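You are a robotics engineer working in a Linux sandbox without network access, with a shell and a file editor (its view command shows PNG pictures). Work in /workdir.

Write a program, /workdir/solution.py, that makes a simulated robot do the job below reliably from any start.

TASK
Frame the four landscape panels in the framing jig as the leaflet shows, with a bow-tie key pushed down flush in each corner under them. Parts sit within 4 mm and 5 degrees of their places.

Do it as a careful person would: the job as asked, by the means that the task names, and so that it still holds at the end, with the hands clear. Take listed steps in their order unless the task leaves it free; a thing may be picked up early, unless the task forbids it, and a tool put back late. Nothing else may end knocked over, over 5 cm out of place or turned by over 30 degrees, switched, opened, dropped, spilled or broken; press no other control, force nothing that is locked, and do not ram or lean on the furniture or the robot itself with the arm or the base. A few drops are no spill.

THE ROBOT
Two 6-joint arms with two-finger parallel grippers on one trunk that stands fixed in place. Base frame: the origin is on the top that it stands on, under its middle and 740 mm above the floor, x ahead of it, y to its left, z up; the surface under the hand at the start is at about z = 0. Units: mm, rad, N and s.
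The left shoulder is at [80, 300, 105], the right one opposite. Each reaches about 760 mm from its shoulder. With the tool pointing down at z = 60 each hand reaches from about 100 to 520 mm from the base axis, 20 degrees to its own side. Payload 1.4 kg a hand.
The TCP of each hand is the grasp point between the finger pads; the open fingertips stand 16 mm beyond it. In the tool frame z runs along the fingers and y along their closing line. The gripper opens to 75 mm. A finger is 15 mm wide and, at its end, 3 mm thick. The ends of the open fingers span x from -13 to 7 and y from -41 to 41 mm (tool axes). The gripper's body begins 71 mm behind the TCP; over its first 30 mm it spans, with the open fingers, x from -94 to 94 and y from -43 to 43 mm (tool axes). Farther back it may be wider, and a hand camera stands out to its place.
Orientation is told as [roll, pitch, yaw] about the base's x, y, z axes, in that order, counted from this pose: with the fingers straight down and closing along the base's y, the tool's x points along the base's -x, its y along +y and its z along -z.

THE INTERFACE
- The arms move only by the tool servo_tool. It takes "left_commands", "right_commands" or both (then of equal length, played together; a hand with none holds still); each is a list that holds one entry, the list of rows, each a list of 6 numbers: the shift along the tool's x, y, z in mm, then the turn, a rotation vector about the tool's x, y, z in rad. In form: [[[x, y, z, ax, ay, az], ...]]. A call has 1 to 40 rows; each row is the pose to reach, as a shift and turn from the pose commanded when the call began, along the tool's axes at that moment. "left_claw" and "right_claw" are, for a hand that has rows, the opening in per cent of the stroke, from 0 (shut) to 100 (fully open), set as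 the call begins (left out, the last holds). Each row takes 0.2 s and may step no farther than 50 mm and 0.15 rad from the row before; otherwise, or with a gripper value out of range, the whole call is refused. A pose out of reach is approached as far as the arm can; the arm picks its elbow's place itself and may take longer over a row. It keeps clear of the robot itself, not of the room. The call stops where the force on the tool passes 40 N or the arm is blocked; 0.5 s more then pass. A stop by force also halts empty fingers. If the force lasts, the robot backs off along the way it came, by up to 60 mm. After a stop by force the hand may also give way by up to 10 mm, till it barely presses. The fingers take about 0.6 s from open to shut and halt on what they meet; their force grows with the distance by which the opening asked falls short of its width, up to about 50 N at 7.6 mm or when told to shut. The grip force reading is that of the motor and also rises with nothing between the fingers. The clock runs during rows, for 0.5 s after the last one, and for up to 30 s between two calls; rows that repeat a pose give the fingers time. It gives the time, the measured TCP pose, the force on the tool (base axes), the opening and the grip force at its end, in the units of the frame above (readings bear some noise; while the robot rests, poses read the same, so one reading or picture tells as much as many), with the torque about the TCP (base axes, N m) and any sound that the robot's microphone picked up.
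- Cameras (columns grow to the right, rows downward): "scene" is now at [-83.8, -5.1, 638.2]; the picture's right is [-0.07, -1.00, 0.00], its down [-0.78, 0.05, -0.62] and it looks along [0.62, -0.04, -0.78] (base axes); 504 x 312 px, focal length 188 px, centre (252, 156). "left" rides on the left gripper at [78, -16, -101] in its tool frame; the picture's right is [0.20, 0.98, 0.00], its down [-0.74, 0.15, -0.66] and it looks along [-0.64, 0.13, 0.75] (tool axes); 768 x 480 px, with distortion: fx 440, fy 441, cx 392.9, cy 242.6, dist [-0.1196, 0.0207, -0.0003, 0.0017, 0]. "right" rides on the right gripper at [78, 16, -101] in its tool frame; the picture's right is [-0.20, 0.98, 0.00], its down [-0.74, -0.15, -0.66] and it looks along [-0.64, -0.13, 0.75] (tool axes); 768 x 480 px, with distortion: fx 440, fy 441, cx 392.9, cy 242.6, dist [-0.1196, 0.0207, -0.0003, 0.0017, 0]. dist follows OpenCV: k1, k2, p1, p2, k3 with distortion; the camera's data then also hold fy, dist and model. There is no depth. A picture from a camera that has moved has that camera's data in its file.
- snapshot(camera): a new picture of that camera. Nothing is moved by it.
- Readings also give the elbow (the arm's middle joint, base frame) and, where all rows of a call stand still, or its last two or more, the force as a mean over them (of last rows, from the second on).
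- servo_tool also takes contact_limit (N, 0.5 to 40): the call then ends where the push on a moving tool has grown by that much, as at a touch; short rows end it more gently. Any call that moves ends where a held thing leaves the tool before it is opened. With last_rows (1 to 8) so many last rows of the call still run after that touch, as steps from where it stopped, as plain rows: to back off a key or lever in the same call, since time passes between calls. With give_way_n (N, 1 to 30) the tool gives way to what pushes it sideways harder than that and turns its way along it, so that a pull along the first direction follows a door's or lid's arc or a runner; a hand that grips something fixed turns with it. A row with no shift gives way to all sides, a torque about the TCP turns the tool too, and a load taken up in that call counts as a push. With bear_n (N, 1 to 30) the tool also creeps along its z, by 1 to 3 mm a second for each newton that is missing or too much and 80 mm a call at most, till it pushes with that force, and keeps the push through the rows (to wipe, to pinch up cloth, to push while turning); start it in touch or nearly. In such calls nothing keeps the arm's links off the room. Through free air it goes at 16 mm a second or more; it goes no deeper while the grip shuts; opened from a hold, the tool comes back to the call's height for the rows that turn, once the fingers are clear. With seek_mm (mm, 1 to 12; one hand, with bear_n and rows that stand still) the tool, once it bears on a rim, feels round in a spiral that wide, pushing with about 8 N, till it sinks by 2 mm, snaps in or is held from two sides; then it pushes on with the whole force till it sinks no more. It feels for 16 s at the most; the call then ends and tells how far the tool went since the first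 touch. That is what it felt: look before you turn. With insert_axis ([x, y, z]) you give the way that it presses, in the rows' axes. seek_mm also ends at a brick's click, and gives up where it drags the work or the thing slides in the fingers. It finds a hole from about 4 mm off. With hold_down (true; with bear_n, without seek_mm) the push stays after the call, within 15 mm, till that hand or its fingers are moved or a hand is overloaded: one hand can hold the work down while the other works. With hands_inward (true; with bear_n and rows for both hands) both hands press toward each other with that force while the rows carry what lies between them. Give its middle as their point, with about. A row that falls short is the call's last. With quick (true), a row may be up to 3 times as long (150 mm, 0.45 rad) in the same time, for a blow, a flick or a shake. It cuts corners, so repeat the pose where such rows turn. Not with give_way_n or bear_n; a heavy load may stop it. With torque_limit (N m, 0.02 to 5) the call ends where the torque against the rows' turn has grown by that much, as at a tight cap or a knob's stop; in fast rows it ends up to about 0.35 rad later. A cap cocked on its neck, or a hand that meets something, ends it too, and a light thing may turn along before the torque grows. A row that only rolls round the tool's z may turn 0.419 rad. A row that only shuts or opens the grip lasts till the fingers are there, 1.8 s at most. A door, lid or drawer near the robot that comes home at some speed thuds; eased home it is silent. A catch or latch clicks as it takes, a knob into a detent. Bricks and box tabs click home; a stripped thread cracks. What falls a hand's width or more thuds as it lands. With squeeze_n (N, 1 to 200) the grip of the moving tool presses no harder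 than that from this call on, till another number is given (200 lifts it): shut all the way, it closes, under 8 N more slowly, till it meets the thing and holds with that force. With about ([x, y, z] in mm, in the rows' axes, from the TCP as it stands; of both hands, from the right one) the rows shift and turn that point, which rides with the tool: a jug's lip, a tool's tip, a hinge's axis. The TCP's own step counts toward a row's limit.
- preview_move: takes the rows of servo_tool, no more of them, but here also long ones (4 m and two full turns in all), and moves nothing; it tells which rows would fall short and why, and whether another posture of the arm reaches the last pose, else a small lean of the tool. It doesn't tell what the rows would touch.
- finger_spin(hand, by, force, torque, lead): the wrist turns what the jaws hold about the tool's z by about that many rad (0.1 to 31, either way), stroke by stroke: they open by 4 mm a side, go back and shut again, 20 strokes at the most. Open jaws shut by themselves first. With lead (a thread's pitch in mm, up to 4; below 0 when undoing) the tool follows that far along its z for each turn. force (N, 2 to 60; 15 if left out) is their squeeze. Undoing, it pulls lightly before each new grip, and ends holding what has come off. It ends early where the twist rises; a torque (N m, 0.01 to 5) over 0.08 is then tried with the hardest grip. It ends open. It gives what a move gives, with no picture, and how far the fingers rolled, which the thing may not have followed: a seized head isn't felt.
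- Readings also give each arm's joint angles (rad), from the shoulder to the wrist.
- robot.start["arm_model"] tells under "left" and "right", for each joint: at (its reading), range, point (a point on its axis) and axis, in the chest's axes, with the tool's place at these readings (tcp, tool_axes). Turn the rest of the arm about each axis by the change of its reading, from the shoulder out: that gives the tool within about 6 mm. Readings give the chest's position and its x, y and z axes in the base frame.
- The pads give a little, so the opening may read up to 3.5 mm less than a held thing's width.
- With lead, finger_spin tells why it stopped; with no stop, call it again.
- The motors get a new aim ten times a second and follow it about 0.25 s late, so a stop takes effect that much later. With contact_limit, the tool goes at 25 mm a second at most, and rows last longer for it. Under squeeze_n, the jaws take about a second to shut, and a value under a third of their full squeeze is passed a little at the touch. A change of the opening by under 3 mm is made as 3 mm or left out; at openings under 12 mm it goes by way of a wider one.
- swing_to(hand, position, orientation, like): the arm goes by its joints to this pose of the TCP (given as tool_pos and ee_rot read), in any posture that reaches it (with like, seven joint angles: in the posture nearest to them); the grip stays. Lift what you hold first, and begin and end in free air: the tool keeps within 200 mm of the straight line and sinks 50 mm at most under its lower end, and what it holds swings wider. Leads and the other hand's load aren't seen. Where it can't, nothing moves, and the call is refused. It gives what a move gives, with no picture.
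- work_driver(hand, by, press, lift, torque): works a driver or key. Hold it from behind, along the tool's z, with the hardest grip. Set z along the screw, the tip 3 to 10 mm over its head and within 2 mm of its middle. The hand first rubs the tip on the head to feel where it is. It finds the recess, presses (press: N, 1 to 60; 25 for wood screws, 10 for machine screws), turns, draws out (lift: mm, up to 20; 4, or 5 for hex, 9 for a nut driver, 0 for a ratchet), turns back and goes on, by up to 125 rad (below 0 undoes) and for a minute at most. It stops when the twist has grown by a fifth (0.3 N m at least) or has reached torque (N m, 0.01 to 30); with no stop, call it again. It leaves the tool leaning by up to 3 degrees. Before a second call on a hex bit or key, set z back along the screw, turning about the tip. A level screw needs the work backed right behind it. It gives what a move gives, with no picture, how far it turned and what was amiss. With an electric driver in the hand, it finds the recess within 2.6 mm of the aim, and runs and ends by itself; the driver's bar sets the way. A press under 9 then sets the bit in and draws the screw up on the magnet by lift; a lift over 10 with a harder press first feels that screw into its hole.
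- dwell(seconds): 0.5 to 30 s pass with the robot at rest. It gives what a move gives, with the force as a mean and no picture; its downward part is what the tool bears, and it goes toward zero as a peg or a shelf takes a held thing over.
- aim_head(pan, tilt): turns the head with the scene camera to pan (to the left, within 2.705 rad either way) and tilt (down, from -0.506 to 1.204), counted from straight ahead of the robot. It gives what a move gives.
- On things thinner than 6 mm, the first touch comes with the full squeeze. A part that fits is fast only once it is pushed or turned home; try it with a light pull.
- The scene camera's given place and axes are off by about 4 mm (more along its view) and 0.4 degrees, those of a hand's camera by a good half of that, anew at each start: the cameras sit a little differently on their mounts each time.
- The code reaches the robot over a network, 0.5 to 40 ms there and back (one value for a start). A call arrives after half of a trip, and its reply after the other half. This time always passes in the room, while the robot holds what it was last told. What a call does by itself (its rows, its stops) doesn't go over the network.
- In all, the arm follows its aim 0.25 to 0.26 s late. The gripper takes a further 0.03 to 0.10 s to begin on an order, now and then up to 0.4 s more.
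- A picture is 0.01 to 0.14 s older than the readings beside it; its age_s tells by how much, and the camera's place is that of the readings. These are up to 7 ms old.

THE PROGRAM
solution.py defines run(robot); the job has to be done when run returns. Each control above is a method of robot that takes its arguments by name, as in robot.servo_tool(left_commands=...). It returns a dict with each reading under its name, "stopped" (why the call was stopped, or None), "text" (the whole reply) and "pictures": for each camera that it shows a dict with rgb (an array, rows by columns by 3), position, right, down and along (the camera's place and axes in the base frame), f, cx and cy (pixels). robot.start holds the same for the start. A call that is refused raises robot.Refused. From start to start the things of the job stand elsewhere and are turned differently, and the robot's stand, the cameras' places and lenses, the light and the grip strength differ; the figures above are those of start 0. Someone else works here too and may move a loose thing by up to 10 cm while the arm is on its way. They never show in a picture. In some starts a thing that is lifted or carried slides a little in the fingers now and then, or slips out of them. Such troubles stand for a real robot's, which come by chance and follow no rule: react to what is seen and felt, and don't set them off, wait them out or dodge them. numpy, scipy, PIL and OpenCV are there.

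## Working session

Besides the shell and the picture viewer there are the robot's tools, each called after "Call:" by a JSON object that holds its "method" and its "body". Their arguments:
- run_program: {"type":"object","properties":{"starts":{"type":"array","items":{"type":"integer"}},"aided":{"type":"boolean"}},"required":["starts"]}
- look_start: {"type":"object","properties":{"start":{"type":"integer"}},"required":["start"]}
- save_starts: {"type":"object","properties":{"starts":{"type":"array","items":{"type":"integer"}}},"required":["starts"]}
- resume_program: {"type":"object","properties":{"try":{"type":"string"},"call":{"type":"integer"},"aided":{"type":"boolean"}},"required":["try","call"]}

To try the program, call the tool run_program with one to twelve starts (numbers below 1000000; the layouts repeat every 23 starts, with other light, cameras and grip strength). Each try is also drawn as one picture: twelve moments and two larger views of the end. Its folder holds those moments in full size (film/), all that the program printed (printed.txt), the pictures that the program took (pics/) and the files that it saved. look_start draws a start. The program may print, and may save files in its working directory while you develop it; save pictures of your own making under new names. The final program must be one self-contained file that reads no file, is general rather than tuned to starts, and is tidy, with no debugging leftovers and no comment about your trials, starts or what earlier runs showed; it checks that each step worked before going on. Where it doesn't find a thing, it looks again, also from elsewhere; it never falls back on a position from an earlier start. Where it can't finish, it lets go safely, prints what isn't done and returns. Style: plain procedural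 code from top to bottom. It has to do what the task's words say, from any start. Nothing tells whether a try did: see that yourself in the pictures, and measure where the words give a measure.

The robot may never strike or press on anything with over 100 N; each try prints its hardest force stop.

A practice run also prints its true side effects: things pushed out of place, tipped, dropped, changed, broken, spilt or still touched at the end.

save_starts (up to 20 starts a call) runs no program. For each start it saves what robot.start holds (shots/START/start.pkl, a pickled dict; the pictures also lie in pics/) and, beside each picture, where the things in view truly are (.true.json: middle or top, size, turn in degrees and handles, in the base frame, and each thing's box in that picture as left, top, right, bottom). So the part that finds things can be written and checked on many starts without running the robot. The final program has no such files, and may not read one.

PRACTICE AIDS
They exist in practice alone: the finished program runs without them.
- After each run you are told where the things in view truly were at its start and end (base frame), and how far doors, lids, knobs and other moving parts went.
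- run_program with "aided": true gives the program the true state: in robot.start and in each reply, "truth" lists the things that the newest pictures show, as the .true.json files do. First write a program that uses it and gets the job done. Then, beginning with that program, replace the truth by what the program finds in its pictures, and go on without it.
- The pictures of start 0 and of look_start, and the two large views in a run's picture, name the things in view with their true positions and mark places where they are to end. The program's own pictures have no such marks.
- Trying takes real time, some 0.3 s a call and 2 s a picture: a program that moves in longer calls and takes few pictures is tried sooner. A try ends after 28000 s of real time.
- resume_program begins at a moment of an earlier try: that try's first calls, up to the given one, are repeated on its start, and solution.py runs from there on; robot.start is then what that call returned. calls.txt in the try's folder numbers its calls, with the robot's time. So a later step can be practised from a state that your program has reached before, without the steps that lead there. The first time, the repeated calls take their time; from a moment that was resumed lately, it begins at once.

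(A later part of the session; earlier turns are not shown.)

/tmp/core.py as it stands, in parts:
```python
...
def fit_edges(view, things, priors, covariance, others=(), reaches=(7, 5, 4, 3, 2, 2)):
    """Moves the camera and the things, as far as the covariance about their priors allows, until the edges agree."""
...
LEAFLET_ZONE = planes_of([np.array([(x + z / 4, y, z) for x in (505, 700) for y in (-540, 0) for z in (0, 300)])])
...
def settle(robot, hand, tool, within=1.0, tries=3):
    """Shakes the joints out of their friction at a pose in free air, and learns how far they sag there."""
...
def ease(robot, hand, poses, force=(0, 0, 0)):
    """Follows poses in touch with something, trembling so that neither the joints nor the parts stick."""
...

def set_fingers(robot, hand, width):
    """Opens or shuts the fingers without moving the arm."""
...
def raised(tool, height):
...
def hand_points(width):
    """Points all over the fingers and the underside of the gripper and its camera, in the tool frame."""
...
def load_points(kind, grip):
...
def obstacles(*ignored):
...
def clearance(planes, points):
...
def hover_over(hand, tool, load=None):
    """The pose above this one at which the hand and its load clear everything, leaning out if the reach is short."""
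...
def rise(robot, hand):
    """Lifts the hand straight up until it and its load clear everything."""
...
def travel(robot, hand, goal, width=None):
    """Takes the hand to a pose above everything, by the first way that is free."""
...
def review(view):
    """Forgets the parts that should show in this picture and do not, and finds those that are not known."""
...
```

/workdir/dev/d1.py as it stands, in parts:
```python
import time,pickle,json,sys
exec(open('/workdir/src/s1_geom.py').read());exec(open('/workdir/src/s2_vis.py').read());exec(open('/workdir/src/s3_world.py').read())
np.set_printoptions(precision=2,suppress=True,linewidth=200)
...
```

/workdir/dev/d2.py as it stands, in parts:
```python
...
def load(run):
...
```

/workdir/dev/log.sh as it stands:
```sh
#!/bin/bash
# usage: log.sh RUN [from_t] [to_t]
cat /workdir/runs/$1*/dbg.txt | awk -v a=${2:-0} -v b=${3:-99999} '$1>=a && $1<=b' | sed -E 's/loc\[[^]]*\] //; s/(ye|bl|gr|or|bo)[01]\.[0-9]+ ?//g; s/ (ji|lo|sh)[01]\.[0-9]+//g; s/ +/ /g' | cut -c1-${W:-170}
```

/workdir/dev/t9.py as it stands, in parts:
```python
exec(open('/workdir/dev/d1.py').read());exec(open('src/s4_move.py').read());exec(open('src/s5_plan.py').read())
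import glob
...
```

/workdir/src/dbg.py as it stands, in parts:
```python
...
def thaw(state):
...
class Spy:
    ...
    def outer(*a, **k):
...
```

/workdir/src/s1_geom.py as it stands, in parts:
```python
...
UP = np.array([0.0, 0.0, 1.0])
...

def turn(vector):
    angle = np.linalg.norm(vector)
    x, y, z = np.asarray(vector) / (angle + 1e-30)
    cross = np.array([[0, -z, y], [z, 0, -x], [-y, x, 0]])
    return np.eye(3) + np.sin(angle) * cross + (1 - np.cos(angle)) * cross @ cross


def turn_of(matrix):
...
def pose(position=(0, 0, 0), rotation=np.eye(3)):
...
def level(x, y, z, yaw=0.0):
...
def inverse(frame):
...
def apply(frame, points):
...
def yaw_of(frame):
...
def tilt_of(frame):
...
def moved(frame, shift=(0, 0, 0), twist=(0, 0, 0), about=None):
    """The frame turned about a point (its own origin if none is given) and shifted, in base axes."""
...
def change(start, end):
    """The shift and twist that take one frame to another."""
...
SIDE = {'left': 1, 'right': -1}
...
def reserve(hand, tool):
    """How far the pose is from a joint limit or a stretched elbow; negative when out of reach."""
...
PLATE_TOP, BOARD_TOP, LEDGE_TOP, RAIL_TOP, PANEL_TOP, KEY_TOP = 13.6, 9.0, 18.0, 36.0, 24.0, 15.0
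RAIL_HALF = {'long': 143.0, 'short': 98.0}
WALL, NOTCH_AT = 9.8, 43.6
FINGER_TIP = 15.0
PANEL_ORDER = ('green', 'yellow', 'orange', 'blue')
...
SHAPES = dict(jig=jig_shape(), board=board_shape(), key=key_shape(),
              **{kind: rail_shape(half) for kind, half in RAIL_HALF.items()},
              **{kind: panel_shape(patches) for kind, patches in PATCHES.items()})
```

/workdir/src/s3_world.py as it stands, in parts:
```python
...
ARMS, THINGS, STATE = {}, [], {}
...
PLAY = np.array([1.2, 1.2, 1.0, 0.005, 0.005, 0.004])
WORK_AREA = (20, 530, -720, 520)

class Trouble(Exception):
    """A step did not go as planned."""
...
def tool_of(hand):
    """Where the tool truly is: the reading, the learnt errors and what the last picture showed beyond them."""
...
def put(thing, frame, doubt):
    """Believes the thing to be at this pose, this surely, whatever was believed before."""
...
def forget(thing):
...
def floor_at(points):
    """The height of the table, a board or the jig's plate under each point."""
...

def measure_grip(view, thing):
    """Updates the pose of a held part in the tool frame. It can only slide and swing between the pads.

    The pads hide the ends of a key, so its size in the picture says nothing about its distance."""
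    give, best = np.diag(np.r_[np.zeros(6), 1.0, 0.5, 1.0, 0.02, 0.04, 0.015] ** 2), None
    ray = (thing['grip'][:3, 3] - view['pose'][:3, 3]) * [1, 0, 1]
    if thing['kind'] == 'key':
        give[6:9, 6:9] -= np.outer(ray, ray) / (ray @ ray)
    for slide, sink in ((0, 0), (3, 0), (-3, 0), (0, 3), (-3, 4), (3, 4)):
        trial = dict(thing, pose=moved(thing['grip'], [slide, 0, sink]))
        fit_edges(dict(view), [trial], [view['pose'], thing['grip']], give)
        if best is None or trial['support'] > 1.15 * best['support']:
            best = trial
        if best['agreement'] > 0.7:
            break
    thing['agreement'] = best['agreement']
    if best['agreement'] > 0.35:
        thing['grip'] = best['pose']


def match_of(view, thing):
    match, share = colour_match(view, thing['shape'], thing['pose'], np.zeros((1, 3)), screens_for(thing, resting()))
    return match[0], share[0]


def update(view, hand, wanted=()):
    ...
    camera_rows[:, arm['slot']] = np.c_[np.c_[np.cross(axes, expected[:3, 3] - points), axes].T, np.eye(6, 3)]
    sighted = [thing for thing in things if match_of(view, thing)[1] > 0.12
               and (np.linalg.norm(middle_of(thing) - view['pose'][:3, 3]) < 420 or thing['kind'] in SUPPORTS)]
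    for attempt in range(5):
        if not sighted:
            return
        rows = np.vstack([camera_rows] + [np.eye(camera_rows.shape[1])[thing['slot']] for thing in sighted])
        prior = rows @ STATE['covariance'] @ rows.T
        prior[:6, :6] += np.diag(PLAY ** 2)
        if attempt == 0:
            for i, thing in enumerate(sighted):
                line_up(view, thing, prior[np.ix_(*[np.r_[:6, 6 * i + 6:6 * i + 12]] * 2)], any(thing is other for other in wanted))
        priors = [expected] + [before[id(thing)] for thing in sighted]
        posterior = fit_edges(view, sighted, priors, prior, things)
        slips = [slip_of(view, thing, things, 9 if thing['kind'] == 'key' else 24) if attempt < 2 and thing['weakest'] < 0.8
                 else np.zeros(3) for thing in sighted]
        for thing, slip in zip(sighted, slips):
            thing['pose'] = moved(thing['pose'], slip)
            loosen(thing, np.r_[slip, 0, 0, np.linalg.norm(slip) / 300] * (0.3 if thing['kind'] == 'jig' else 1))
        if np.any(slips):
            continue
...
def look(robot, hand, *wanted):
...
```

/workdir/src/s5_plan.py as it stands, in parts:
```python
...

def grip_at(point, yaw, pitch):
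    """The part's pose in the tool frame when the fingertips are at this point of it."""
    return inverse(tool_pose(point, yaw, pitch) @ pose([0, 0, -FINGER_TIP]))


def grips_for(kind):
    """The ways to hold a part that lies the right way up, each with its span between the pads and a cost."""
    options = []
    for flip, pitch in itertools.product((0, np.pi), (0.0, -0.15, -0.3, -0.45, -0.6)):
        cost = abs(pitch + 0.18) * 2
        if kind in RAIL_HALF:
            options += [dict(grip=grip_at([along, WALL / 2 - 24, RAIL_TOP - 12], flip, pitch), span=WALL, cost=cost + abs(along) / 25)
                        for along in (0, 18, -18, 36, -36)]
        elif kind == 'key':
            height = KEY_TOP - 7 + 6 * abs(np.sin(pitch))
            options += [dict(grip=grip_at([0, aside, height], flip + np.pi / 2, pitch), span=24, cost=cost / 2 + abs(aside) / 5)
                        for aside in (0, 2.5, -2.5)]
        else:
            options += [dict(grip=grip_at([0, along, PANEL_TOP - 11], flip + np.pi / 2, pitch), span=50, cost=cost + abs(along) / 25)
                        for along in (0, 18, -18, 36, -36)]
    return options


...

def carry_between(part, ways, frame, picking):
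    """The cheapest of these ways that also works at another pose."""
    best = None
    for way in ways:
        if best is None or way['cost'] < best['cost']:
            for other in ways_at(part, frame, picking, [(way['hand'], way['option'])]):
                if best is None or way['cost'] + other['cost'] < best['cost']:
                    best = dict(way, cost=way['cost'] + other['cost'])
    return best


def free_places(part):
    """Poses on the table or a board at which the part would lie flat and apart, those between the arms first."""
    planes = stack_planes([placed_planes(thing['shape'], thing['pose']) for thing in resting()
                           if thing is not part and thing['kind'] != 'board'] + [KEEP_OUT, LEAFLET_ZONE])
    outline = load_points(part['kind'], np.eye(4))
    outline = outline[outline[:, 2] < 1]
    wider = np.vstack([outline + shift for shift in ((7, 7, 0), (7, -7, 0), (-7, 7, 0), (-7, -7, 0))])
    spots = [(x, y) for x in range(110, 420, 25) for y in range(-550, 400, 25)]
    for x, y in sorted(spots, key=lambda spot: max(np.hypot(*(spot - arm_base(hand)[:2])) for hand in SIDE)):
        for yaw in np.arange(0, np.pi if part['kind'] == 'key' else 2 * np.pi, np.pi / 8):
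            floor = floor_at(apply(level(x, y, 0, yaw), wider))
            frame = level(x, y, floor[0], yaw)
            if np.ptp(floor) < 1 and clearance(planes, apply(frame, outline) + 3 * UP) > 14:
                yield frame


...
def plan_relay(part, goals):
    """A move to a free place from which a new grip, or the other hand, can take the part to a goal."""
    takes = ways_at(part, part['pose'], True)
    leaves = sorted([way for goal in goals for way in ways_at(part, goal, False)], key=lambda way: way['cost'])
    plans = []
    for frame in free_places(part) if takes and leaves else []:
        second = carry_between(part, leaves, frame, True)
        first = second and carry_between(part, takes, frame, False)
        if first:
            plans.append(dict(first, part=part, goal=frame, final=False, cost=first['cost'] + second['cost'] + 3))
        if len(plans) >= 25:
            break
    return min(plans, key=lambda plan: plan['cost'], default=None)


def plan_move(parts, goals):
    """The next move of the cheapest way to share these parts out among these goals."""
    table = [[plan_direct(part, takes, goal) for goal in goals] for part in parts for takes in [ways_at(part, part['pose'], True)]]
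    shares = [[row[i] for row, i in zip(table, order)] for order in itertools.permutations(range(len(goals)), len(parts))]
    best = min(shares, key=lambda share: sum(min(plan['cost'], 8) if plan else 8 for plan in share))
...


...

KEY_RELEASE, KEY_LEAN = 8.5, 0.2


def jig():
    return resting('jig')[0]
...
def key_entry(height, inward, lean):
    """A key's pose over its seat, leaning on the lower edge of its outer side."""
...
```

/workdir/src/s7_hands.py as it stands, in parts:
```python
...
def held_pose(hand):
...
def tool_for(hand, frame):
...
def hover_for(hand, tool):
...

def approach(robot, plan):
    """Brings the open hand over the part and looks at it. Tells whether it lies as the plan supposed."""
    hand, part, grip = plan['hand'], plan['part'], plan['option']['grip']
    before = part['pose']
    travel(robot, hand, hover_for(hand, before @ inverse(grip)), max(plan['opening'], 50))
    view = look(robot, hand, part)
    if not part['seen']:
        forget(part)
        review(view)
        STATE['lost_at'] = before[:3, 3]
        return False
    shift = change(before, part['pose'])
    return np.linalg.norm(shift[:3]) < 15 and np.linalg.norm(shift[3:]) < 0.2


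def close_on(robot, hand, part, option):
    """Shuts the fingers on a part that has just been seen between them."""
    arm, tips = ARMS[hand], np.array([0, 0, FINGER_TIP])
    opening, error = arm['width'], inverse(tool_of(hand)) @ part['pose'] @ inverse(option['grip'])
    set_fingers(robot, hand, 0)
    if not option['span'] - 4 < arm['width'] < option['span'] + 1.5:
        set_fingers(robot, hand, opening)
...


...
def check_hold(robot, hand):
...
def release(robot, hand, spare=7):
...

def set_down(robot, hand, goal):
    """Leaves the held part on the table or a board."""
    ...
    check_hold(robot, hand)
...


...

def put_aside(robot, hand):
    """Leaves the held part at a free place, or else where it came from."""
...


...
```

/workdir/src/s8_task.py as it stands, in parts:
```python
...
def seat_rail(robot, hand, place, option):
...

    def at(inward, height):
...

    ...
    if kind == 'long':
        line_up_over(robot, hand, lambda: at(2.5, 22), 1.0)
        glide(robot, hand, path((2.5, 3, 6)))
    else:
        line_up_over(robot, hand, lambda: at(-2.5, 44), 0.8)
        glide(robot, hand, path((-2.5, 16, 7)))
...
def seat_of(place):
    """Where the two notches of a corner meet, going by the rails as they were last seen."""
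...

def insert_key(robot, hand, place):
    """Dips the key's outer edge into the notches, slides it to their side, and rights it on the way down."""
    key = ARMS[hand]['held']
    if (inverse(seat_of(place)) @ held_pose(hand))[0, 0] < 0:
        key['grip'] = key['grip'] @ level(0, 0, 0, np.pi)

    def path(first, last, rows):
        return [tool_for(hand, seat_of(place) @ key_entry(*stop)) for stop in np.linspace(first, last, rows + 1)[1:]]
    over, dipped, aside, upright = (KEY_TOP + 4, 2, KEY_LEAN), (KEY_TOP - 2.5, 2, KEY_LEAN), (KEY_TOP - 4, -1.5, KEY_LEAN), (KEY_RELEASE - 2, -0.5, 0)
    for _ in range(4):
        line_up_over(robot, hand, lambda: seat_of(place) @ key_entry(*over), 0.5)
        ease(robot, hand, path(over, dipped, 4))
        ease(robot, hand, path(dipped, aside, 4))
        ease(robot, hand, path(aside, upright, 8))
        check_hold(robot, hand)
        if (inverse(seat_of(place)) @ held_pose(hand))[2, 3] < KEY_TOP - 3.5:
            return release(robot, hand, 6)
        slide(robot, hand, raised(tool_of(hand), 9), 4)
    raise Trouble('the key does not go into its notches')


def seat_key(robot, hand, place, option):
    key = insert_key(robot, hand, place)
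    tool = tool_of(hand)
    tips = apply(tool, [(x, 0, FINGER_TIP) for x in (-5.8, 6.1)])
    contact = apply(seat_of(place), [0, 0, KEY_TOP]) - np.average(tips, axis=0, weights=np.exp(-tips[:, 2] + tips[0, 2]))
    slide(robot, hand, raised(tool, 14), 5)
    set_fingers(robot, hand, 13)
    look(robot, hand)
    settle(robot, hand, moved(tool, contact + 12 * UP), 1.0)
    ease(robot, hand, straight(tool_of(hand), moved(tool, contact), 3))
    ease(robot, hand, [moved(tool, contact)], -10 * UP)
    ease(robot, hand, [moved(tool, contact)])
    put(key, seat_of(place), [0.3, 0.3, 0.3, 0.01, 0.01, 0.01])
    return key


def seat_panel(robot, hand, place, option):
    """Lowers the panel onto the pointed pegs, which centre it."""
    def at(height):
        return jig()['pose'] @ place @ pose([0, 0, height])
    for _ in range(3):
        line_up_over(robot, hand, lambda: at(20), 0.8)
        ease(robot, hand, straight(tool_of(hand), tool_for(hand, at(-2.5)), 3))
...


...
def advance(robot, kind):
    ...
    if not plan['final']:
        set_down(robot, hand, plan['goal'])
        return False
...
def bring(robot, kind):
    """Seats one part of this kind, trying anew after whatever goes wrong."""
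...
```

```bash
cd /workdir && python3 - <<'EOF'
def sub(p, old, new, count=1):
    s=open(p).read(); assert old in s, (p, old[:60]); open(p,'w').write(s.replace(old,new,count))
def between(p, a, b, new):
    s=open(p).read(); i=s.index(a); j=s.index(b,i) if b else len(s); open(p,'w').write(s[:i]+new+s[j:])

# ---- beliefs
between('src/s3_world.py','def measure_grip','def match_of','''def measure_grip(view, thing):
    """Updates the pose of a held part in the tool frame. It can only slide and swing between the pads.

    A key is too small for the picture to tell its distance or its swing."""
    give, best = np.diag(np.r_[np.zeros(6), 1.0, 0.5, 1.0, 0.02, 0.04, 0.015] ** 2), None
    if thing['kind'] == 'key':
        ray = unit((thing['grip'][:3, 3] - view['pose'][:3, 3]) * [1, 0, 1])
        give[6:9, 6:9] -= np.outer(ray, ray)
        give[9:, 9:] /= 100
    for slide, sink in ((0, 0), (3, 0), (-3, 0), (0, 3), (-3, 4), (3, 4)):
        trial = dict(thing, pose=moved(thing['grip'], [slide, 0, sink]))
        fit_edges(dict(view), [trial], [view['pose'], thing['grip']], give)
        if best is None or trial['support'] > 1.15 * best['support']:
            best = trial
        if best['agreement'] > 0.7:
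            break
    thing['agreement'] = best['agreement']
    if best['agreement'] > 0.35:
        thing['grip'] = best['pose']


''')
sub('src/s3_world.py','''        prior[:6, :6] += np.diag(PLAY ** 2)
''','''        prior[:6, :6] += np.diag(PLAY ** 2)
        for i, thing in enumerate(sighted):
            blur = KEY_SIZE_DOUBT * (thing['pose'][:3, 3] - expected[:3, 3]) * (thing['kind'] == 'key')
            prior[6 * i + 6:6 * i + 9, 6 * i + 6:6 * i + 9] += np.outer(blur, blur)
''')
sub('src/s3_world.py','WORK_AREA =','KEY_SIZE_DOUBT = 0.025\nWORK_AREA =')
sub('src/s1_geom.py','def turn(vector):','''def unit(vector):
    return np.asarray(vector) / (np.linalg.norm(vector) + 1e-30)


def turn(vector):''')
sub('src/s1_geom.py','x, y, z = np.asarray(vector) / (angle + 1e-30)','x, y, z = unit(vector)')

# ---- grips
between('src/s5_plan.py','def grips_for','def carry_between','''def grips_for(kind, relay):
    """The ways to hold a part, each with its span between the pads and a cost.

    A key that is only moved aside may also be held by its sides, or so askew that it is let go leaning and rights itself."""
    options = []
    for flip, pitch in itertools.product((0, np.pi), (0.15, 0.0, -0.15, -0.3, -0.45, -0.6)):
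        cost = abs(pitch + 0.18) * 2
        if kind in RAIL_HALF:
            options += [dict(grip=grip_at([along, WALL / 2 - 24, RAIL_TOP - 12], flip, pitch), span=WALL, cost=cost + abs(along) / 25)
                        for along in (0, 18, -18, 36, -36)]
        elif kind == 'key':
            height = KEY_TOP - KEY_HOLD + 6 * abs(np.sin(pitch))
            options += [dict(grip=grip_at([0, aside, height], flip + np.pi / 2, pitch), span=24, cost=cost / 2 + abs(aside) / 5)
                        for aside in (0, 2.5, -2.5)]
        else:
            options += [dict(grip=grip_at([0, along, PANEL_TOP - 11], flip + np.pi / 2, pitch), span=50, cost=cost + abs(along) / 25)
                        for along in (0, 18, -18, 36, -36)]
    if kind == 'key' and relay:
        for (yaw, span), pitch in itertools.product(((np.pi / 2, 24), (0, 14)), np.arange(-1.1, 1.2, 0.22)):
            lean = turn(turn(UP * yaw) @ [0, np.clip(pitch, -0.5, 0.5) - pitch, 0])
            askew = moved(np.eye(4), twist=turn_of(lean), about=KEY_TOP / 2 * UP)
            options.append(dict(grip=grip_at([0, 0, KEY_TOP / 2], yaw, pitch), span=span, cost=1 + abs(pitch) + (span < 20),
                                askew=raised(askew, -apply(askew, SHAPES['key']['corners'])[:, 2].min())))
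    return options


def access(hand, kind, frame, option, planes, picking):
    """The cost of having the hand on a part at this pose and the opening that fits there, or None."""
    tool = frame @ inverse(option['grip'])
    margin = reserve(hand, tool)
    if margin < 0.1 or tool[2, 2] > -0.75:
        return None
    hover = hover_over(hand, tool, option.setdefault('load', load_points(kind, option['grip'])))
    if hover is None:
        return None
    lean = np.linalg.norm(change(tool, hover)[3:])
    if lean > 0.05 and kind in RAIL_HALF:
        return None
    cost = 3 * lean + 8 * max(0.25 - min(margin, reserve(hand, hover)), 0)
    for spare in (18, 12, 7) if picking else (7,):
        points = apply(tool, hand_points(option['span'] + spare))
        room = min(clearance(planes, points), clearance(planes, points + 15 * UP))
        if room > (1.5 if picking else -0.5):
            return cost + picking * (18 - spare) / 8 + 2 * (clearance(LEAFLET_ZONE, points) < 5), option['span'] + spare
    return None


def ways_at(part, frame, picking, among):
    """Those of these hands and grips that can take the part from this pose, or leave it there."""
    planes, kind, ways = obstacles(part), part['kind'], []
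    for (hand, option), alias in itertools.product(among, KEY_ALIASES if picking and kind == 'key' else [np.eye(4)]):
        result = access(hand, kind, frame @ (alias if picking else option.get('askew', alias)), option, planes, picking)
        if result is not None and kind == 'key' and not picking and frame[2, 3] > PLATE_TOP + 5:
            entry = frame @ pose([0, 0, -KEY_RELEASE]) @ key_entry(KEY_TOP - 1, 0, KEY_LEAN)
            result = access(hand, kind, entry, option, planes, False) and result
        if result is not None:
            ways.append(dict(hand=hand, option=option, alias=alias, cost=result[0] + option['cost'] / 2, opening=result[1]))
    return sorted(ways, key=lambda way: way['cost'])


def all_ways(part, frame, picking, relay=False):
    return ways_at(part, frame, picking, list(itertools.product(SIDE, grips_for(part['kind'], relay))))


''')
sub('src/s5_plan.py',"""    takes = ways_at(part, part['pose'], True)
    leaves = sorted([way for goal in goals for way in ways_at(part, goal, False)]""","""    takes = all_ways(part, part['pose'], True, True)
    leaves = sorted([way for goal in goals for way in all_ways(part, goal, False)]""")
sub('src/s5_plan.py',"for takes in [ways_at(part, part['pose'], True)]]","for takes in [all_ways(part, part['pose'], True)]]")
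sub('src/s5_plan.py',"KEY_RELEASE, KEY_LEAN = 8.5, 0.2\n\n\n","")
sub('src/s5_plan.py',"def grip_at(","""KEY_HOLD, KEY_RELEASE, KEY_LEAN = 6.5, 8.0, 0.2
KEY_ALIASES = [moved(np.eye(4), twist=np.pi * axis, about=KEY_TOP / 2 * UP) for axis in np.r_[np.zeros((1, 3)), np.eye(3)]]


def grip_at(""")
sub('src/s5_plan.py',"""        for yaw in np.arange(0, np.pi if part['kind'] == 'key' else 2 * np.pi, np.pi / 8):""","""        for yaw in np.arange(0, 2 * np.pi, np.pi / 8):""")

# ---- hands
between('src/s7_hands.py','def approach','def close_on','''def approach(robot, plan):
    """Brings the open hand over the part and looks at it. Tells whether it lies as the plan supposed."""
    hand, part, grip = plan['hand'], plan['part'], plan['option']['grip']
    before = part['pose'] = part['pose'] @ plan['alias']
    travel(robot, hand, hover_for(hand, before @ inverse(grip)), max(plan['opening'], 50))
    view = look(robot, hand, part)
    if not part['seen']:
        forget(part)
        review(view)
        STATE['lost_at'] = before[:3, 3]
        return False
    x, y, z = part['pose'][:3, 3]
    floor = floor_at(np.array([[x, y, z]]))[0]
    if part['kind'] == 'key' and tilt_of(part['pose']) < 0.15 and abs(z - floor) < 4:
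        put(part, level(x, y, floor, yaw_of(part['pose'])), [2, 2, 0.1, 0.002, 0.002, 0.04])
    shift = change(before, part['pose'])
    return np.linalg.norm(shift[:3]) < 15 and np.linalg.norm(shift[3:]) < 0.2


''')
sub('src/s7_hands.py',"if not option['span'] - 4 < arm['width'] < option['span'] + 1.5:","if not option['span'] - 5 < arm['width'] < option['span'] + 1.5:")
between('src/s7_hands.py','def set_down','def put_aside','''def set_down(robot, hand, goal, askew=np.eye(4)):
    """Leaves the held part on the table or a board."""
    travel(robot, hand, hover_for(hand, tool_for(hand, goal @ askew)))
    check_hold(robot, hand)
    settle(robot, hand, tool_for(hand, raised(goal @ askew, 10)), 2, 2)
    slide(robot, hand, tool_for(hand, raised(goal @ askew, -1.0)), 5)
    part = release(robot, hand, 9)
    put(part, goal, [4, 4, 1, 0.03, 0.03, 0.08])
    rise(robot, hand)
    review(look(robot, hand, part))


def line_up_over(robot, hand, aim, within):
    """Brings the held part to the pose that aim() gives, to within these distances along its x and y."""
    for _ in range(5):
        settle(robot, hand, tool_for(hand, aim()), min(within))
        check_hold(robot, hand)
        miss = abs(change(np.eye(4), inverse(aim()) @ held_pose(hand)))
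        if (miss[:2] < within).all() and miss[2] < 2.5 and miss[5] < 0.015:
            break


''')
sub('src/s8_task.py',"lambda: at(2.5, 22), 1.0)","lambda: at(2.5, 22), (1.1, 1.3))")
sub('src/s8_task.py',"lambda: at(-2.5, 44), 0.8)","lambda: at(-2.5, 44), (0.9, 1.1))")
sub('src/s8_task.py',"lambda: at(20), 0.8)","lambda: at(20), (1.0, 1.0))")
sub('src/s8_task.py',"set_down(robot, hand, plan['goal'])","set_down(robot, hand, plan['goal'], plan['option'].get('askew', np.eye(4)))")
between('src/s8_task.py','def insert_key','def seat_panel','''def insert_key(robot, hand, place):
    """Dips the key's outer edge into the notches, slides it to their side, rights it and lowers it as far as the fingers go."""
    key = ARMS[hand]['held']

    def path(*stops):
        steps = [step for a, b in zip(stops, stops[1:]) for step in np.linspace(a, b, 7)[1:]]
        return [tool_for(hand, seat_of(place) @ key_entry(*step)) for step in steps]

    def height():
        return (inverse(seat_of(place)) @ held_pose(hand))[2, 3]
    over, dipped = (KEY_TOP + 5, 5, KEY_LEAN), (KEY_TOP - 2, 5, KEY_LEAN)
    aside, righted = (KEY_TOP - 3, -3, KEY_LEAN), (KEY_TOP - 4, -1.5, 0)
    for _ in range(3):
        line_up_over(robot, hand, lambda: seat_of(place) @ key_entry(*over), (0.7, 2.0))
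        ease(robot, hand, path(over, dipped))
        ease(robot, hand, path(dipped, aside, righted), -0.7 * UP)
        for force in (2, 4, 8):
            ease(robot, hand, [tool_for(hand, raised(seat_of(place), max(height() - 2.5, KEY_HOLD)))] * 2, -force * UP)
            check_hold(robot, hand)
            if height() < KEY_HOLD + 2.5:
                return release(robot, hand, 6)
        ray = key['grip'][:3, 3] - ARMS[hand]['mount'][:3, 3]
        key['grip'] = moved(key['grip'], ray * (KEY_TOP - height()) / (tool_of(hand)[2, :3] @ ray))
        slide(robot, hand, raised(tool_of(hand), 8), 4)
    raise Trouble('the key does not go into its notches')


def seat_key(robot, hand, place, option):
    """Puts the key in, then pushes on its top with the fingertips until they are level with the ledge."""
    key = insert_key(robot, hand, place)
    put(key, seat_of(place), [0.2, 0.2, 0.2, 0.005, 0.005, 0.005])

    def above():
        tips = apply(tool_of(hand), [(x, 0, FINGER_TIP - 0.7) for x in (-5.8, 6.1)])
        return np.average(tips, axis=0, weights=np.exp(tips[0, 2] - tips[:, 2])) - apply(seat_of(place), KEY_TOP * UP)
    flush = moved(tool_of(hand), -above())
    slide(robot, hand, raised(flush, 11), 4)
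    set_fingers(robot, hand, 13)
    for force in (0, 0, 0, 3, 8, 14, 20, 26):
        ease(robot, hand, [raised(flush, max(above()[2] - 4, 0))] * 2, -force * UP)
        if force:
            look(robot, hand)
            if above()[2] < 1.3:
                return key
    forget(key)
    STATE['lost_at'] = key['pose'][:3, 3]
    raise Trouble('the key does not go down flush')


''')
EOF
cat > dev/e21.py <<'EOF'

WATCHDOG = 900
def experiment(robot):
    thaw(pickle.load(open('/workdir/runs/018_start28/state_171.pkl', 'rb')))
    for kind in ('key',) * 4 + PANEL_ORDER:
        bring(robot, kind)
EOF
./build.sh dev/e21.py; cat dev/mock.py | head -30
```

```text
1885 solution.py
import pickle,signal,sys,os,numpy as np,faulthandler
faulthandler.dump_traceback_later(25,exit=True)
src=open(sys.argv[1]).read();os.chdir('/tmp');exec(src)
class Mock:
    Refused=type('Refused',(Exception,),{})
    def __init__(s):
        s.start=pickle.load(open('/workdir/shots/1/start.pkl','rb'));s.t=0
        s.cmd={h:read_pose(s.start,h) for h in SIDE};s.q={h:joints_for(h,s.cmd[h]) for h in SIDE};s.w={h:75. for h in SIDE}
    def servo_tool(s,**k):
        for h in SIDE:
            if h+'_commands' in k:
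                c0=s.cmd[h]
                for r in k[h+'_commands'][0]:
                    assert np.isfinite(r).all()
                    s.cmd[h]=c0@pose(r[:3],turn(r[3:]));j=joints_for(h,s.cmd[h]);s.t+=.2
                    if j is not None: s.q[h]=np.clip(s.q[h],j-STICTION,j+STICTION)
                s.w[h]=k.get(h+'_claw',s.w[h]/.75)*.75
        s.t+=.5;r=dict(t=s.t,stopped=None)
        for h in SIDE:
            T=forward(h,s.q[h]);r.update({h+'_tool_pos':T[:3,3],h+'_ee_rot':Rotation.from_matrix(T[:3,:3]@DOWNWARD).as_euler('xyz'),h+'_grip_width':s.w[h],h+'_finger_force':0,h+'_joint angles':np.insert(s.q[h],2,0)})
        return r
run(Mock());print(open('dbg.txt').read()[:1500])
```

Call:
{"method": "resume_program", "body": {"try": "018_start28", "call": 171, "aided": true}}

```text
start 28: the program ran to its end; ended at 861 s after 328 calls; force stops 0; side effects: none; picture: runs/021_start28/film.png
truly, at the start (base frame, mm): framing jig middle [315.0, -150.0, 13.0], turned -90.0 degrees; long frame rail middle [297.0, 88.0, 27.0], turned -1.0 degrees; short frame rail middle [417.0, 240.0, 27.0], turned 89.0 degrees; bow-tie key middle [191.0, 159.0, 16.0], turned 33.0 degrees; bow-tie key middle [217.0, 333.0, 16.0], turned 168.0 degrees; long frame rail middle [303.0, -386.0, 27.0], turned 176.0 degrees; short frame rail middle [410.0, -547.0, 27.0], turned 86.0 degrees; bow-tie key middle [153.0, -468.0, 16.0], turned -3.0 degrees; bow-tie key middle [151.0, -549.0, 16.0], turned 19.0 degrees; green landscape panel middle [328.0, -532.0, 21.0], turned 173.0 degrees; yellow landscape panel middle [251.0, 233.0, 21.0], turned -2.0 degrees; orange landscape panel middle [214.0, -608.0, 21.0], turned -9.0 degrees; blue landscape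 panel middle [333.0, 265.0, 21.0], turned -7.0 degrees; moulding board middle [299.0, 202.0, 5.0], turned -91.0 degrees; framing leaflet middle [629.0, -293.0, 133.0], turned -88.0 degrees; picture board middle [295.0, -500.0, 5.0], turned -94.0 degrees
truly, at the end (base frame, mm): framing jig middle [315.0, -150.0, 13.0], turned -90.0 degrees; long frame rail middle [389.0, -150.0, 32.0], turned 90.0 degrees; short frame rail middle [314.0, -30.0, 32.0], turned -180.0 degrees; bow-tie key middle [248.0, -37.0, 24.0], turned 47.0 degrees; long frame rail middle [241.0, -150.0, 32.0], turned -90.0 degrees; short frame rail middle [315.0, -269.0, 32.0], turned 0.0 degrees; bow-tie key middle [382.0, -262.0, 24.0], turned 45.0 degrees; green landscape panel middle [315.0, -55.0, 44.0], turned -90.0 degrees; yellow landscape panel middle [315.0, -118.0, 44.0], turned -90.0 degrees; orange landscape panel middle [315.0, -181.0, 44.0], turned -90.0 degrees; blue landscape panel middle [316.0, -245.0, 44.0], turned -90.0 degrees; picture board middle [295.0, -500.0, 5.0], turned -94.0 degrees; framing leaflet middle [629.0, -293.0, 133.0], turned -88.0 degrees
sim 861 s, real 622 s, calls 328
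```

```bash
cd /workdir && W=150 dev/log.sh 021_start28 0 1700 | cut -c1-140
```

```text
 0.0 PLAN key [ 157. -552.] right final [ 388. -263.] pitch 17 cost 0.1 open 42
 305.1 look 2 r ke0.86
 311.7 look 6 r ke0.70
 318.2 look 10 r ke0.67
 321.3 look 13 r | held 0.71
 321.3 picked w 22.7 grip err [0.3 0.1 0.5 -0.1 0.0 0.0]
 325.0 look 15 r | held 0.69 off[-1.2 0.3 53.1 0.5 -0.3 -0.1]
 330.9 look 18 r | held 0.82 off[0.8 4.7 21.2 11.4 -0.0 -0.0] TRUE[0.7 4.5 21.9 t11 y0]
 338.9 look 22 r | held 0.79 off[1.0 4.4 20.8 11.5 -0.0 -0.1] TRUE[0.7 4.5 21.9 t11 y0]
 344.3 look 25 r | held 0.65 off[-0.2 4.8 21.0 11.5 0.1 -0.2] TRUE[0.0 5.2 21.9 t11 y0]
 347.5 ease [0.7 4.7 14.4 11.3 -0.3 0.1] aim [-0.0 4.9 14.4 11.5 -0.0 -0.0] F [-1.6 0.3 -0.3]
 351.7 ease [1.1 -1.8 9.6 -0.0 0.2 0.0] aim [0.0 -1.5 11.0 0.0 -0.0 -0.0] F [ 1.4 -0.1 1.2]
 353.8 ease [0.5 -0.8 7.1 -0.2 0.1 -0.1] aim [-0.0 0.0 7.1 0.0 -0.0 -0.0] F [ 0.4 -0.2 0.9]
 353.8 look 29 r | held 0.47 off[-0.0 -1.4 7.0 -0.1 0.0 -0.3] TRUE[0.0 0.9 7.9 t1 y0]
 360.1 ease [0.9 0.7 0.6 0.1 -0.1 -0.1] F [ 0. 0.3 -0.8]
 362.2 ease [1.0 0.4 0.3 -0.1 -0.3 -0.1] F [-1. 0.2 -1.4]
 364.4 ease [0.9 0.0 0.5 -0.0 -0.1 0.0] F [0.3 1. 1.5]
 366.5 ease [0.7 0.5 0.8 -0.0 -0.1 0.1] F [-0.2 0.9 2.4]
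 366.5 look 37 r 
 369.4 look 40 r TRUE[0.0 0.9 -0.1 t0 y0] | off[0.2 0.1 0.0 -0.0 -0.0 0.0]
 369.4 DONE key call 40
 369.4 PLAN key [194. 157.] right final [386. -37.] pitch 26 cost 0.3 open 42
 375.2 look 42 r ke0.72
 379.2 look 45 r ke0.62
 385.7 look 49 r ke0.72
 389.1 look 52 r ke0.70 | held 0.73
 389.1 picked w 22.7 grip err [0.3 0.4 0.3 -0.1 0.0 0.0]
 392.0 look 54 r | held 0.68 off[-1.6 1.5 50.4 0.2 0.2 -0.2]
 400.5 look 58 r | held 0.61 off[-1.9 5.0 21.5 11.6 -0.0 0.2] TRUE[-1.4 5.2 22.9 t11 y0]
 408.4 look 62 r | held 0.63 off[0.4 5.0 20.2 11.5 0.1 0.2] TRUE[0.7 4.5 21.9 t11 y0]
 411.6 ease [0.9 3.9 16.0 11.1 0.2 -0.0] aim [0.0 4.9 14.4 11.5 0.0 0.0] F [-0.2 -0.1 -0.5]
 415.7 ease [0.6 -0.9 8.6 0.5 0.1 0.1] aim [0.0 -1.5 11.0 -0.0 -0.0 0.0] F [ 0.8 1.7 -0.3]
 417.9 ease [0.5 -0.4 7.0 -0.1 0.3 -0.1] aim [0.0 0.0 6.5 -0.0 -0.0 0.0] F [-1.2 0.1 -0.4]
 417.9 look 66 r | held 0.32 off[0.0 -1.0 7.2 -0.1 0.2 -0.1] TRUE[1.4 0.9 8.9 t0 y0]
 424.2 ease [1.0 1.2 2.8 0.2 -0.2 0.0] F [-1. -0.2 0. ]
 426.3 ease [1.4 1.1 2.3 0.2 -0.2 0.1] F [-0.7 -0.2 0.5]
 428.5 ease [-0.3 0.5 0.3 0.2 -0.1 0.1] F [-0.7 0. -0.8]
 430.6 ease [-3.0 -2.3 -1.1 -0.5 0.7 0.1] F [-1.1 -0.3 0.9]
 430.6 look 74 r 
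 433.6 look 77 r TRUE[0.7 0.2 -0.1 t0 y0] | off[0.2 0.2 0.0 -0.0 0.0 -0.0]
 433.6 DONE key call 77
 433.6 PLAN key [217. 336.] left final [251. -38.] pitch 9 cost 0.5 open 42
 444.3 look 80 l ke0.82
 450.9 look 84 l ke0.86
 457.3 look 88 l ke0.82
 460.4 look 91 l | held 0.84
 460.4 picked w 22.7 grip err [0.2 0.8 1.2 0.0 -0.0 0.0]
 464.7 look 93 l | held 0.71 off[-1.2 -1.3 47.8 -0.3 -0.0 -0.3]
 468.4 look 95 l | held 0.81 off[-0.1 3.2 20.9 11.3 -0.0 -0.3] TRUE[0.0 0.9 21.9 t11 y0]
 471.7 ease [-1.1 5.3 14.6 11.6 0.1 -0.1] aim [0.0 4.9 14.4 11.5 -0.0 -0.0] F [-0.2 -0.9 0.3]
 475.9 ease [0.1 -3.9 13.6 -0.1 0.2 -0.4] aim [0.0 -1.5 11.0 -0.0 0.0 -0.0] F [ 1.6 -2.4 2.1]
 478.0 ease [-0.6 -3.7 13.1 -0.4 -0.0 -0.3] aim [0.0 -0.0 11.1 -0.0 0.0 -0.0] F [-0.6 0.8 2.5]
 478.0 look 99 l | held 0.66 off[-0.4 -2.9 13.6 -0.2 -0.0 -0.3] TRUE[-0.7 -4.0 14.9 t1 y0]
 480.5 ease [-0.3 -2.9 13.5 -0.4 0.0 -0.3] aim [0.0 -0.0 11.1 0.0 0.0 -0.0] F [-0.2 0. 4.8]
 480.5 look 101 l | held 0.61 off[-0.2 -2.8 13.5 -0.4 0.0 -0.3] TRUE[-0.7 -4.0 14.9 t1 y0]
 483.0 ease [0.1 -2.9 12.9 -0.8 -0.3 -0.5] aim [0.0 -0.0 11.0 -0.0 0.0 -0.0] F [-0.5 -0.3 8.2]
 483.0 look 103 l | held 0.61 off[-0.1 -2.7 13.5 -0.5 -0.2 -0.4] TRUE[-0.7 -4.0 14.9 t1 y0]
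 490.2 look 107 l | held 0.76 off[0.8 3.8 20.4 11.2 0.1 -0.2] TRUE[0.0 2.4 20.9 t11 y0]
 493.3 look 109 l | held 0.72 off[0.4 5.0 21.6 11.5 0.1 -0.2] TRUE[0.0 3.8 21.9 t11 y0]
 496.5 ease [1.3 4.4 15.4 11.5 -0.1 0.1] aim [0.0 4.9 14.4 11.5 -0.0 -0.0] F [ 0.1 2. -0.6]
 500.6 ease [-0.3 -2.9 15.2 0.1 0.0 0.2] aim [0.0 -1.5 11.0 -0.0 -0.0 0.0] F [-0.3 -2.1 0.9]
 502.8 ease [0.7 -3.0 14.7 -0.3 0.0 -0.2] aim [0.0 -0.0 12.7 -0.0 -0.0 0.0] F [0.4 1.6 2.1]
 502.8 look 113 l | held 0.61 off[-0.4 -2.1 14.9 -0.2 0.0 -0.0] TRUE[-0.7 -2.6 14.9 t1 y0]
 505.3 ease [-0.3 -2.1 14.6 -0.2 0.0 0.0] aim [0.0 -0.0 12.4 0.0 0.0 0.0] F [-0.8 2.2 3.3]
 505.3 look 115 l | held 0.64 off[-0.3 -2.1 14.9 -0.1 0.0 0.1] TRUE[-0.7 -2.6 14.9 t1 y0]
 507.8 ease [-0.7 -2.3 14.3 -0.5 -0.1 0.0] aim [0.0 -0.0 12.4 -0.0 -0.0 0.0] F [ 1.1 -1.5 8.9]
 507.8 look 117 l | held 0.61 off[-0.2 -2.0 14.9 -0.4 -0.1 -0.1] TRUE[-0.7 -2.6 14.9 t1 y0]
 517.9 look 122 l | held 0.65 off[1.1 4.8 19.8 11.3 -0.1 -0.1] TRUE[0.7 3.1 19.9 t10 y0]
 523.5 look 125 l | held 0.72 off[-1.8 4.9 21.3 11.5 0.3 0.2] TRUE[-2.1 3.1 20.9 t11 y0]
 531.5 look 129 l | held 0.75 off[1.8 4.5 21.8 11.4 0.0 -0.3] TRUE[1.4 3.8 21.9 t11 y0]
 534.4 look 131 l | held 0.69 off[0.1 5.0 21.0 11.5 0.2 0.1] TRUE[0.0 3.8 20.9 t11 y0]
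 537.8 ease [0.7 5.9 16.1 11.7 -0.5 -0.1] aim [0.0 4.9 14.4 11.5 -0.0 -0.0] F [ 0.3 -1.7 0. ]
 542.0 ease [-0.4 -2.6 14.7 0.1 -0.2 0.2] aim [0.0 -1.5 11.0 -0.0 0.0 -0.0] F [-1.7 1.4 0.8]
 544.1 ease [0.4 -1.2 10.0 -0.3 -0.1 0.1] aim [0.0 -0.0 12.2 -0.0 0.0 -0.0] F [-0.1 0.5 0.6]
 544.1 look 135 l | held 0.57 off[0.1 -0.5 10.2 -0.3 -0.1 0.2] TRUE[0.0 -0.5 9.9 t1 y0]
 546.7 ease [-0.8 -0.3 6.9 -0.0 -0.1 0.3] aim [0.0 -0.0 7.7 -0.0 -0.0 -0.0] F [-1.3 0.1 4.2]
 546.7 look 137 l | held 0.52 off[0.1 -0.4 7.5 -0.0 -0.1 0.2] TRUE[0.0 -0.5 7.9 t1 y0]
 553.3 ease [1.9 -1.0 -0.2 -0.1 -0.1 0.1] F [-0.2 -1.9 -0.2]
 555.5 ease [0.4 -0.7 1.0 -0.2 0.2 0.1] F [-0.9 2.2 0. ]
 557.6 ease [0.8 -2.0 2.8 -0.5 -0.1 -0.0] F [-3.2 4.1 -1.3]
 559.8 ease [0.7 -1.3 1.5 -0.6 -0.1 -0.1] F [-1.5 3.1 0.9]
 559.8 look 145 l 
 562.9 look 148 l TRUE[0.0 -0.5 -0.1 t0 y1] | off[0.5 -0.3 0.0 -0.0 0.0 -0.0]
 562.9 DONE key call 148
 562.9 PRINT there is no way to move the key part as it seems to lie
 573.6 look 151 r 
 573.6 PRINT there is no way to move the key part as it seems to lie
 575.2 look 153 r 
 575.2 PLAN key [ 159. -470.] right final [ 253. -264.] pitch 9 cost 0.3 open 42
 578.1 look 155 r ke0.84
 582.1 look 158 r ke0.82
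 588.6 look 162 r ke0.81
 591.7 look 165 r | held 0.67
 591.7 picked w 23.0 grip err [-0.4 -0.1 -0.7 0.1 0.0 -0.0]
 596.4 look 167 r | held 0.69 off[1.2 0.5 51.3 0.5 0.2 0.1]
 605.1 look 171 r | held 0.81 off[-0.3 2.9 20.7 11.1 0.0 0.1] TRUE[-1.4 0.9 22.9 t11 y0]
 608.1 look 173 r | held 0.80 off[-0.3 4.6 21.1 11.6 -0.0 0.1] TRUE[-1.4 2.4 22.9 t12 y0]
 611.5 ease [0.5 4.1 14.6 11.2 -0.0 0.0] aim [0.0 4.9 14.4 11.5 0.0 -0.0] F [-0.6 -0.1 0.1]
 615.6 ease [-0.5 -0.7 9.8 0.4 0.2 0.1] aim [0.0 -1.5 11.0 -0.0 0.0 0.0] F [-0.3 -0.3 -0.9]
 617.8 ease [-0.1 0.0 8.0 0.1 0.2 0.1] aim [-0.0 -0.0 7.3 -0.0 0.0 0.0] F [-0.1 0.1 0.5]
 617.8 look 177 r | held 0.59 off[0.2 0.7 8.1 0.0 0.2 -0.0] TRUE[-0.7 0.2 9.9 t1 y0]
 624.2 ease [0.5 -0.6 1.2 0.1 -0.0 0.2] F [-2. -1.2 -0.5]
 626.3 ease [-0.7 -0.0 -1.1 -0.1 0.4 0.3] F [ 1. 0.5 -0.6]
 628.5 ease [0.1 0.9 0.5 0.1 0.1 0.2] F [-0.8 -1.6 1.1]
 630.6 ease [1.5 0.5 1.3 0.1 0.0 0.0] F [0.3 0.1 4.5]
 630.6 look 185 r 
 633.2 ease [0.6 1.2 0.9 0.5 -0.1 0.1] F [1.7 0.6 7.2]
 633.2 look 187 r 
 636.3 look 190 r TRUE[0.0 0.9 -0.1 t0 y0] | off[-0.3 0.0 -0.0 0.0 -0.0 0.0]
 636.3 DONE key call 190
 636.3 PLAN green [ 335. -533.] right final [318. -58.] pitch 9 cost 0.1 open 68
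 641.1 look 192 r 
 644.9 look 195 r 
 646.5 look 197 r 
 649.7 look 200 r | held 0.90
 649.7 picked w 49.3 grip err [0.0 -0.0 -0.0 -0.2 0.2 0.2]
 653.8 look 202 r | held 0.92 off[-1.5 -4.9 33.7 -0.5 -0.1 0.6]
 661.9 look 206 r | held 0.93 off[0.1 0.3 19.1 -0.1 -0.3 0.0] TRUE[0.0 0.0 18.4 t0 y0]
 665.5 ease [-1.9 0.2 1.3 0.3 0.6 0.1] aim [-0.0 -0.0 -2.5 -0.0 -0.0 0.0] F [-0.7 1.3 0.3]
 665.5 look 208 r | held 0.94 off[-2.5 0.1 1.7 0.4 0.7 0.2] TRUE[-2.0 0.0 1.4 t1 y0]
 669.4 look 212 r TRUE[-2.0 0.0 0.4 t0 y0] | off[-2.6 -0.4 0.9 0.1 0.5 0.4]
 669.4 DONE green call 212
 669.4 PLAN yellow [253. 233.] right final [ 319. -120.] pitch 34 cost 1.3 open 68
 675.2 look 214 r 
 681.7 look 218 r 
 687.1 look 221 r 
 692.5 look 224 r 
 693.9 look 226 r 
 697.1 look 229 r | held 0.85
 697.1 picked w 49.3 grip err [0.1 -3.2 -5.9 -0.5 0.2 0.2]
 702.7 look 232 r | held 0.72 off[-1.2 -4.6 32.0 -0.6 -0.7 0.8]
 710.6 look 236 r | held 0.83 off[1.0 -0.1 20.2 -0.1 0.6 -0.1] TRUE[2.0 -1.0 20.4 t0 y0]
 714.3 ease [-1.3 0.2 0.6 0.1 0.3 -0.0] aim [0.0 0.0 -2.5 0.0 -0.0 -0.0] F [-0.4 1. 1.4]
 714.3 look 238 r | held 0.71 off[-1.3 0.3 0.4 0.1 0.4 -0.3] TRUE[0.0 0.0 0.4 t0 y0]
 718.3 look 242 r TRUE[-1.0 0.0 0.4 t0 y0] | off[-2.6 -0.3 1.9 -0.1 4.4 -0.2]
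 718.3 DONE yellow call 242
 718.3 PLAN orange [ 220. -610.] right relay [ 110. -100.] pitch 9 cost 3.1 open 68
 724.9 look 244 r 
 731.2 look 248 r 
 732.8 look 250 r 
 735.9 look 253 r | held 0.91
 735.9 picked w 49.3 grip err [-0.0 0.9 -0.8 -0.5 -0.4 0.1]
 741.3 look 255 r | held 0.91
 748.9 look 260 r 
 748.9 PLAN orange [ 109. -101.] right final [ 319. -182.] pitch 9 cost 0.1 open 68
 755.0 look 262 r 
 758.7 look 265 r 
 760.3 look 267 r 
 763.4 look 270 r | held 0.91
 763.4 picked w 49.3 grip err [0.0 0.1 -2.2 -0.3 0.3 -0.3]
 769.8 look 272 r | held 0.91 off[-2.1 -2.2 36.2 -0.3 -0.1 -0.3]
 775.5 look 275 r | held 0.94 off[0.7 1.0 19.4 -0.1 -0.2 0.2] TRUE[1.0 0.0 19.4 t0 y0]
 778.4 look 277 r | held 0.94 off[0.2 0.0 19.7 0.0 -0.2 -0.3] TRUE[0.0 -1.0 20.4 t1 y0]
 782.1 ease [-0.2 0.6 1.2 0.3 -0.0 0.2] aim [0.0 0.0 -2.5 0.0 -0.0 -0.0] F [-0.8 -1.8 1.4]
 782.1 look 279 r | held 0.94 off[-0.4 0.5 1.2 0.5 0.3 0.2] TRUE[0.0 0.0 1.4 t1 y0]
 786.1 look 283 r TRUE[0.0 0.0 0.4 t0 y0] | off[-0.3 -0.0 0.2 -0.1 0.2 0.3]
 786.1 DONE orange call 283
 786.1 PLAN blue [335. 266.] right final [ 320. -244.] pitch 34 cost 3.4 open 68
 791.8 look 285 r 
 798.1 look 289 r 
 803.4 look 292 r 
 808.9 look 295 r 
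 810.3 look 297 r 
 813.5 look 300 r | held 0.69
 813.5 picked w 49.3 grip err [-0.3 -1.5 -3.3 -1.0 -0.2 0.6]
 818.5 look 303 r | held 0.81 off[-2.6 -6.6 31.0 -1.7 -0.2 0.9]
 826.4 look 307 r | held 0.78 off[0.5 0.7 18.8 -0.0 0.0 -0.1] TRUE[0.0 -2.0 20.4 t0 y0]
 830.1 ease [-1.4 4.6 8.2 1.3 0.3 0.1] aim [0.0 0.0 -2.5 0.0 -0.0 0.0] F [-0.8 -0.7 7.8]
 830.1 look 309 r | held 0.67 off[-1.6 2.7 8.7 1.0 0.0 -0.4] TRUE[-2.0 2.0 9.4 t1 y0]
 834.4 look 312 r | held 0.73 off[-0.3 -0.2 20.9 0.1 0.1 0.0] TRUE[0.0 -1.0 21.4 t0 y0]
 838.0 ease [0.5 1.8 3.6 0.9 -0.4 -0.2] aim [-0.0 0.0 -2.5 0.0 -0.0 0.0] F [-3.7 -2.2 1.5]
 838.0 look 314 r | held 0.71 off[1.7 2.6 3.8 1.1 0.2 -0.1] TRUE[2.0 2.0 4.4 t1 y0]
 847.4 look 319 r | held 0.83 off[-1.7 -1.0 19.9 -0.3 -0.6 0.2] TRUE[-2.0 -1.0 20.4 t0 y0]
 852.9 look 322 r | held 0.80 off[0.0 0.6 20.8 0.2 -0.2 -0.1] TRUE[0.0 0.0 21.4 t0 y0]
 856.5 ease [2.4 1.7 1.0 0.4 -0.2 -0.2] aim [0.0 0.0 -2.5 0.0 0.0 -0.0] F [0.1 1.3 1.9]
 856.5 look 324 r | held 0.55 off[1.6 1.8 0.4 0.3 0.2 0.1] TRUE[2.0 1.0 1.4 t0 y0]
 860.6 look 328 r TRUE[2.0 1.0 0.4 t0 y0] | off[1.7 1.4 0.0 -0.4 -0.0 0.1]
 860.6 DONE blue call 328
 860.6 left errors [-0.66 0.58 -0.41 1.34 -0.59 1.3 ] [ 4.25 -0.25 -0.62]
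 860.6 right errors [ 1.54 0.19 0.33 -2.54 3.83 2.87] [-4.21 -1.07 2.83]
```

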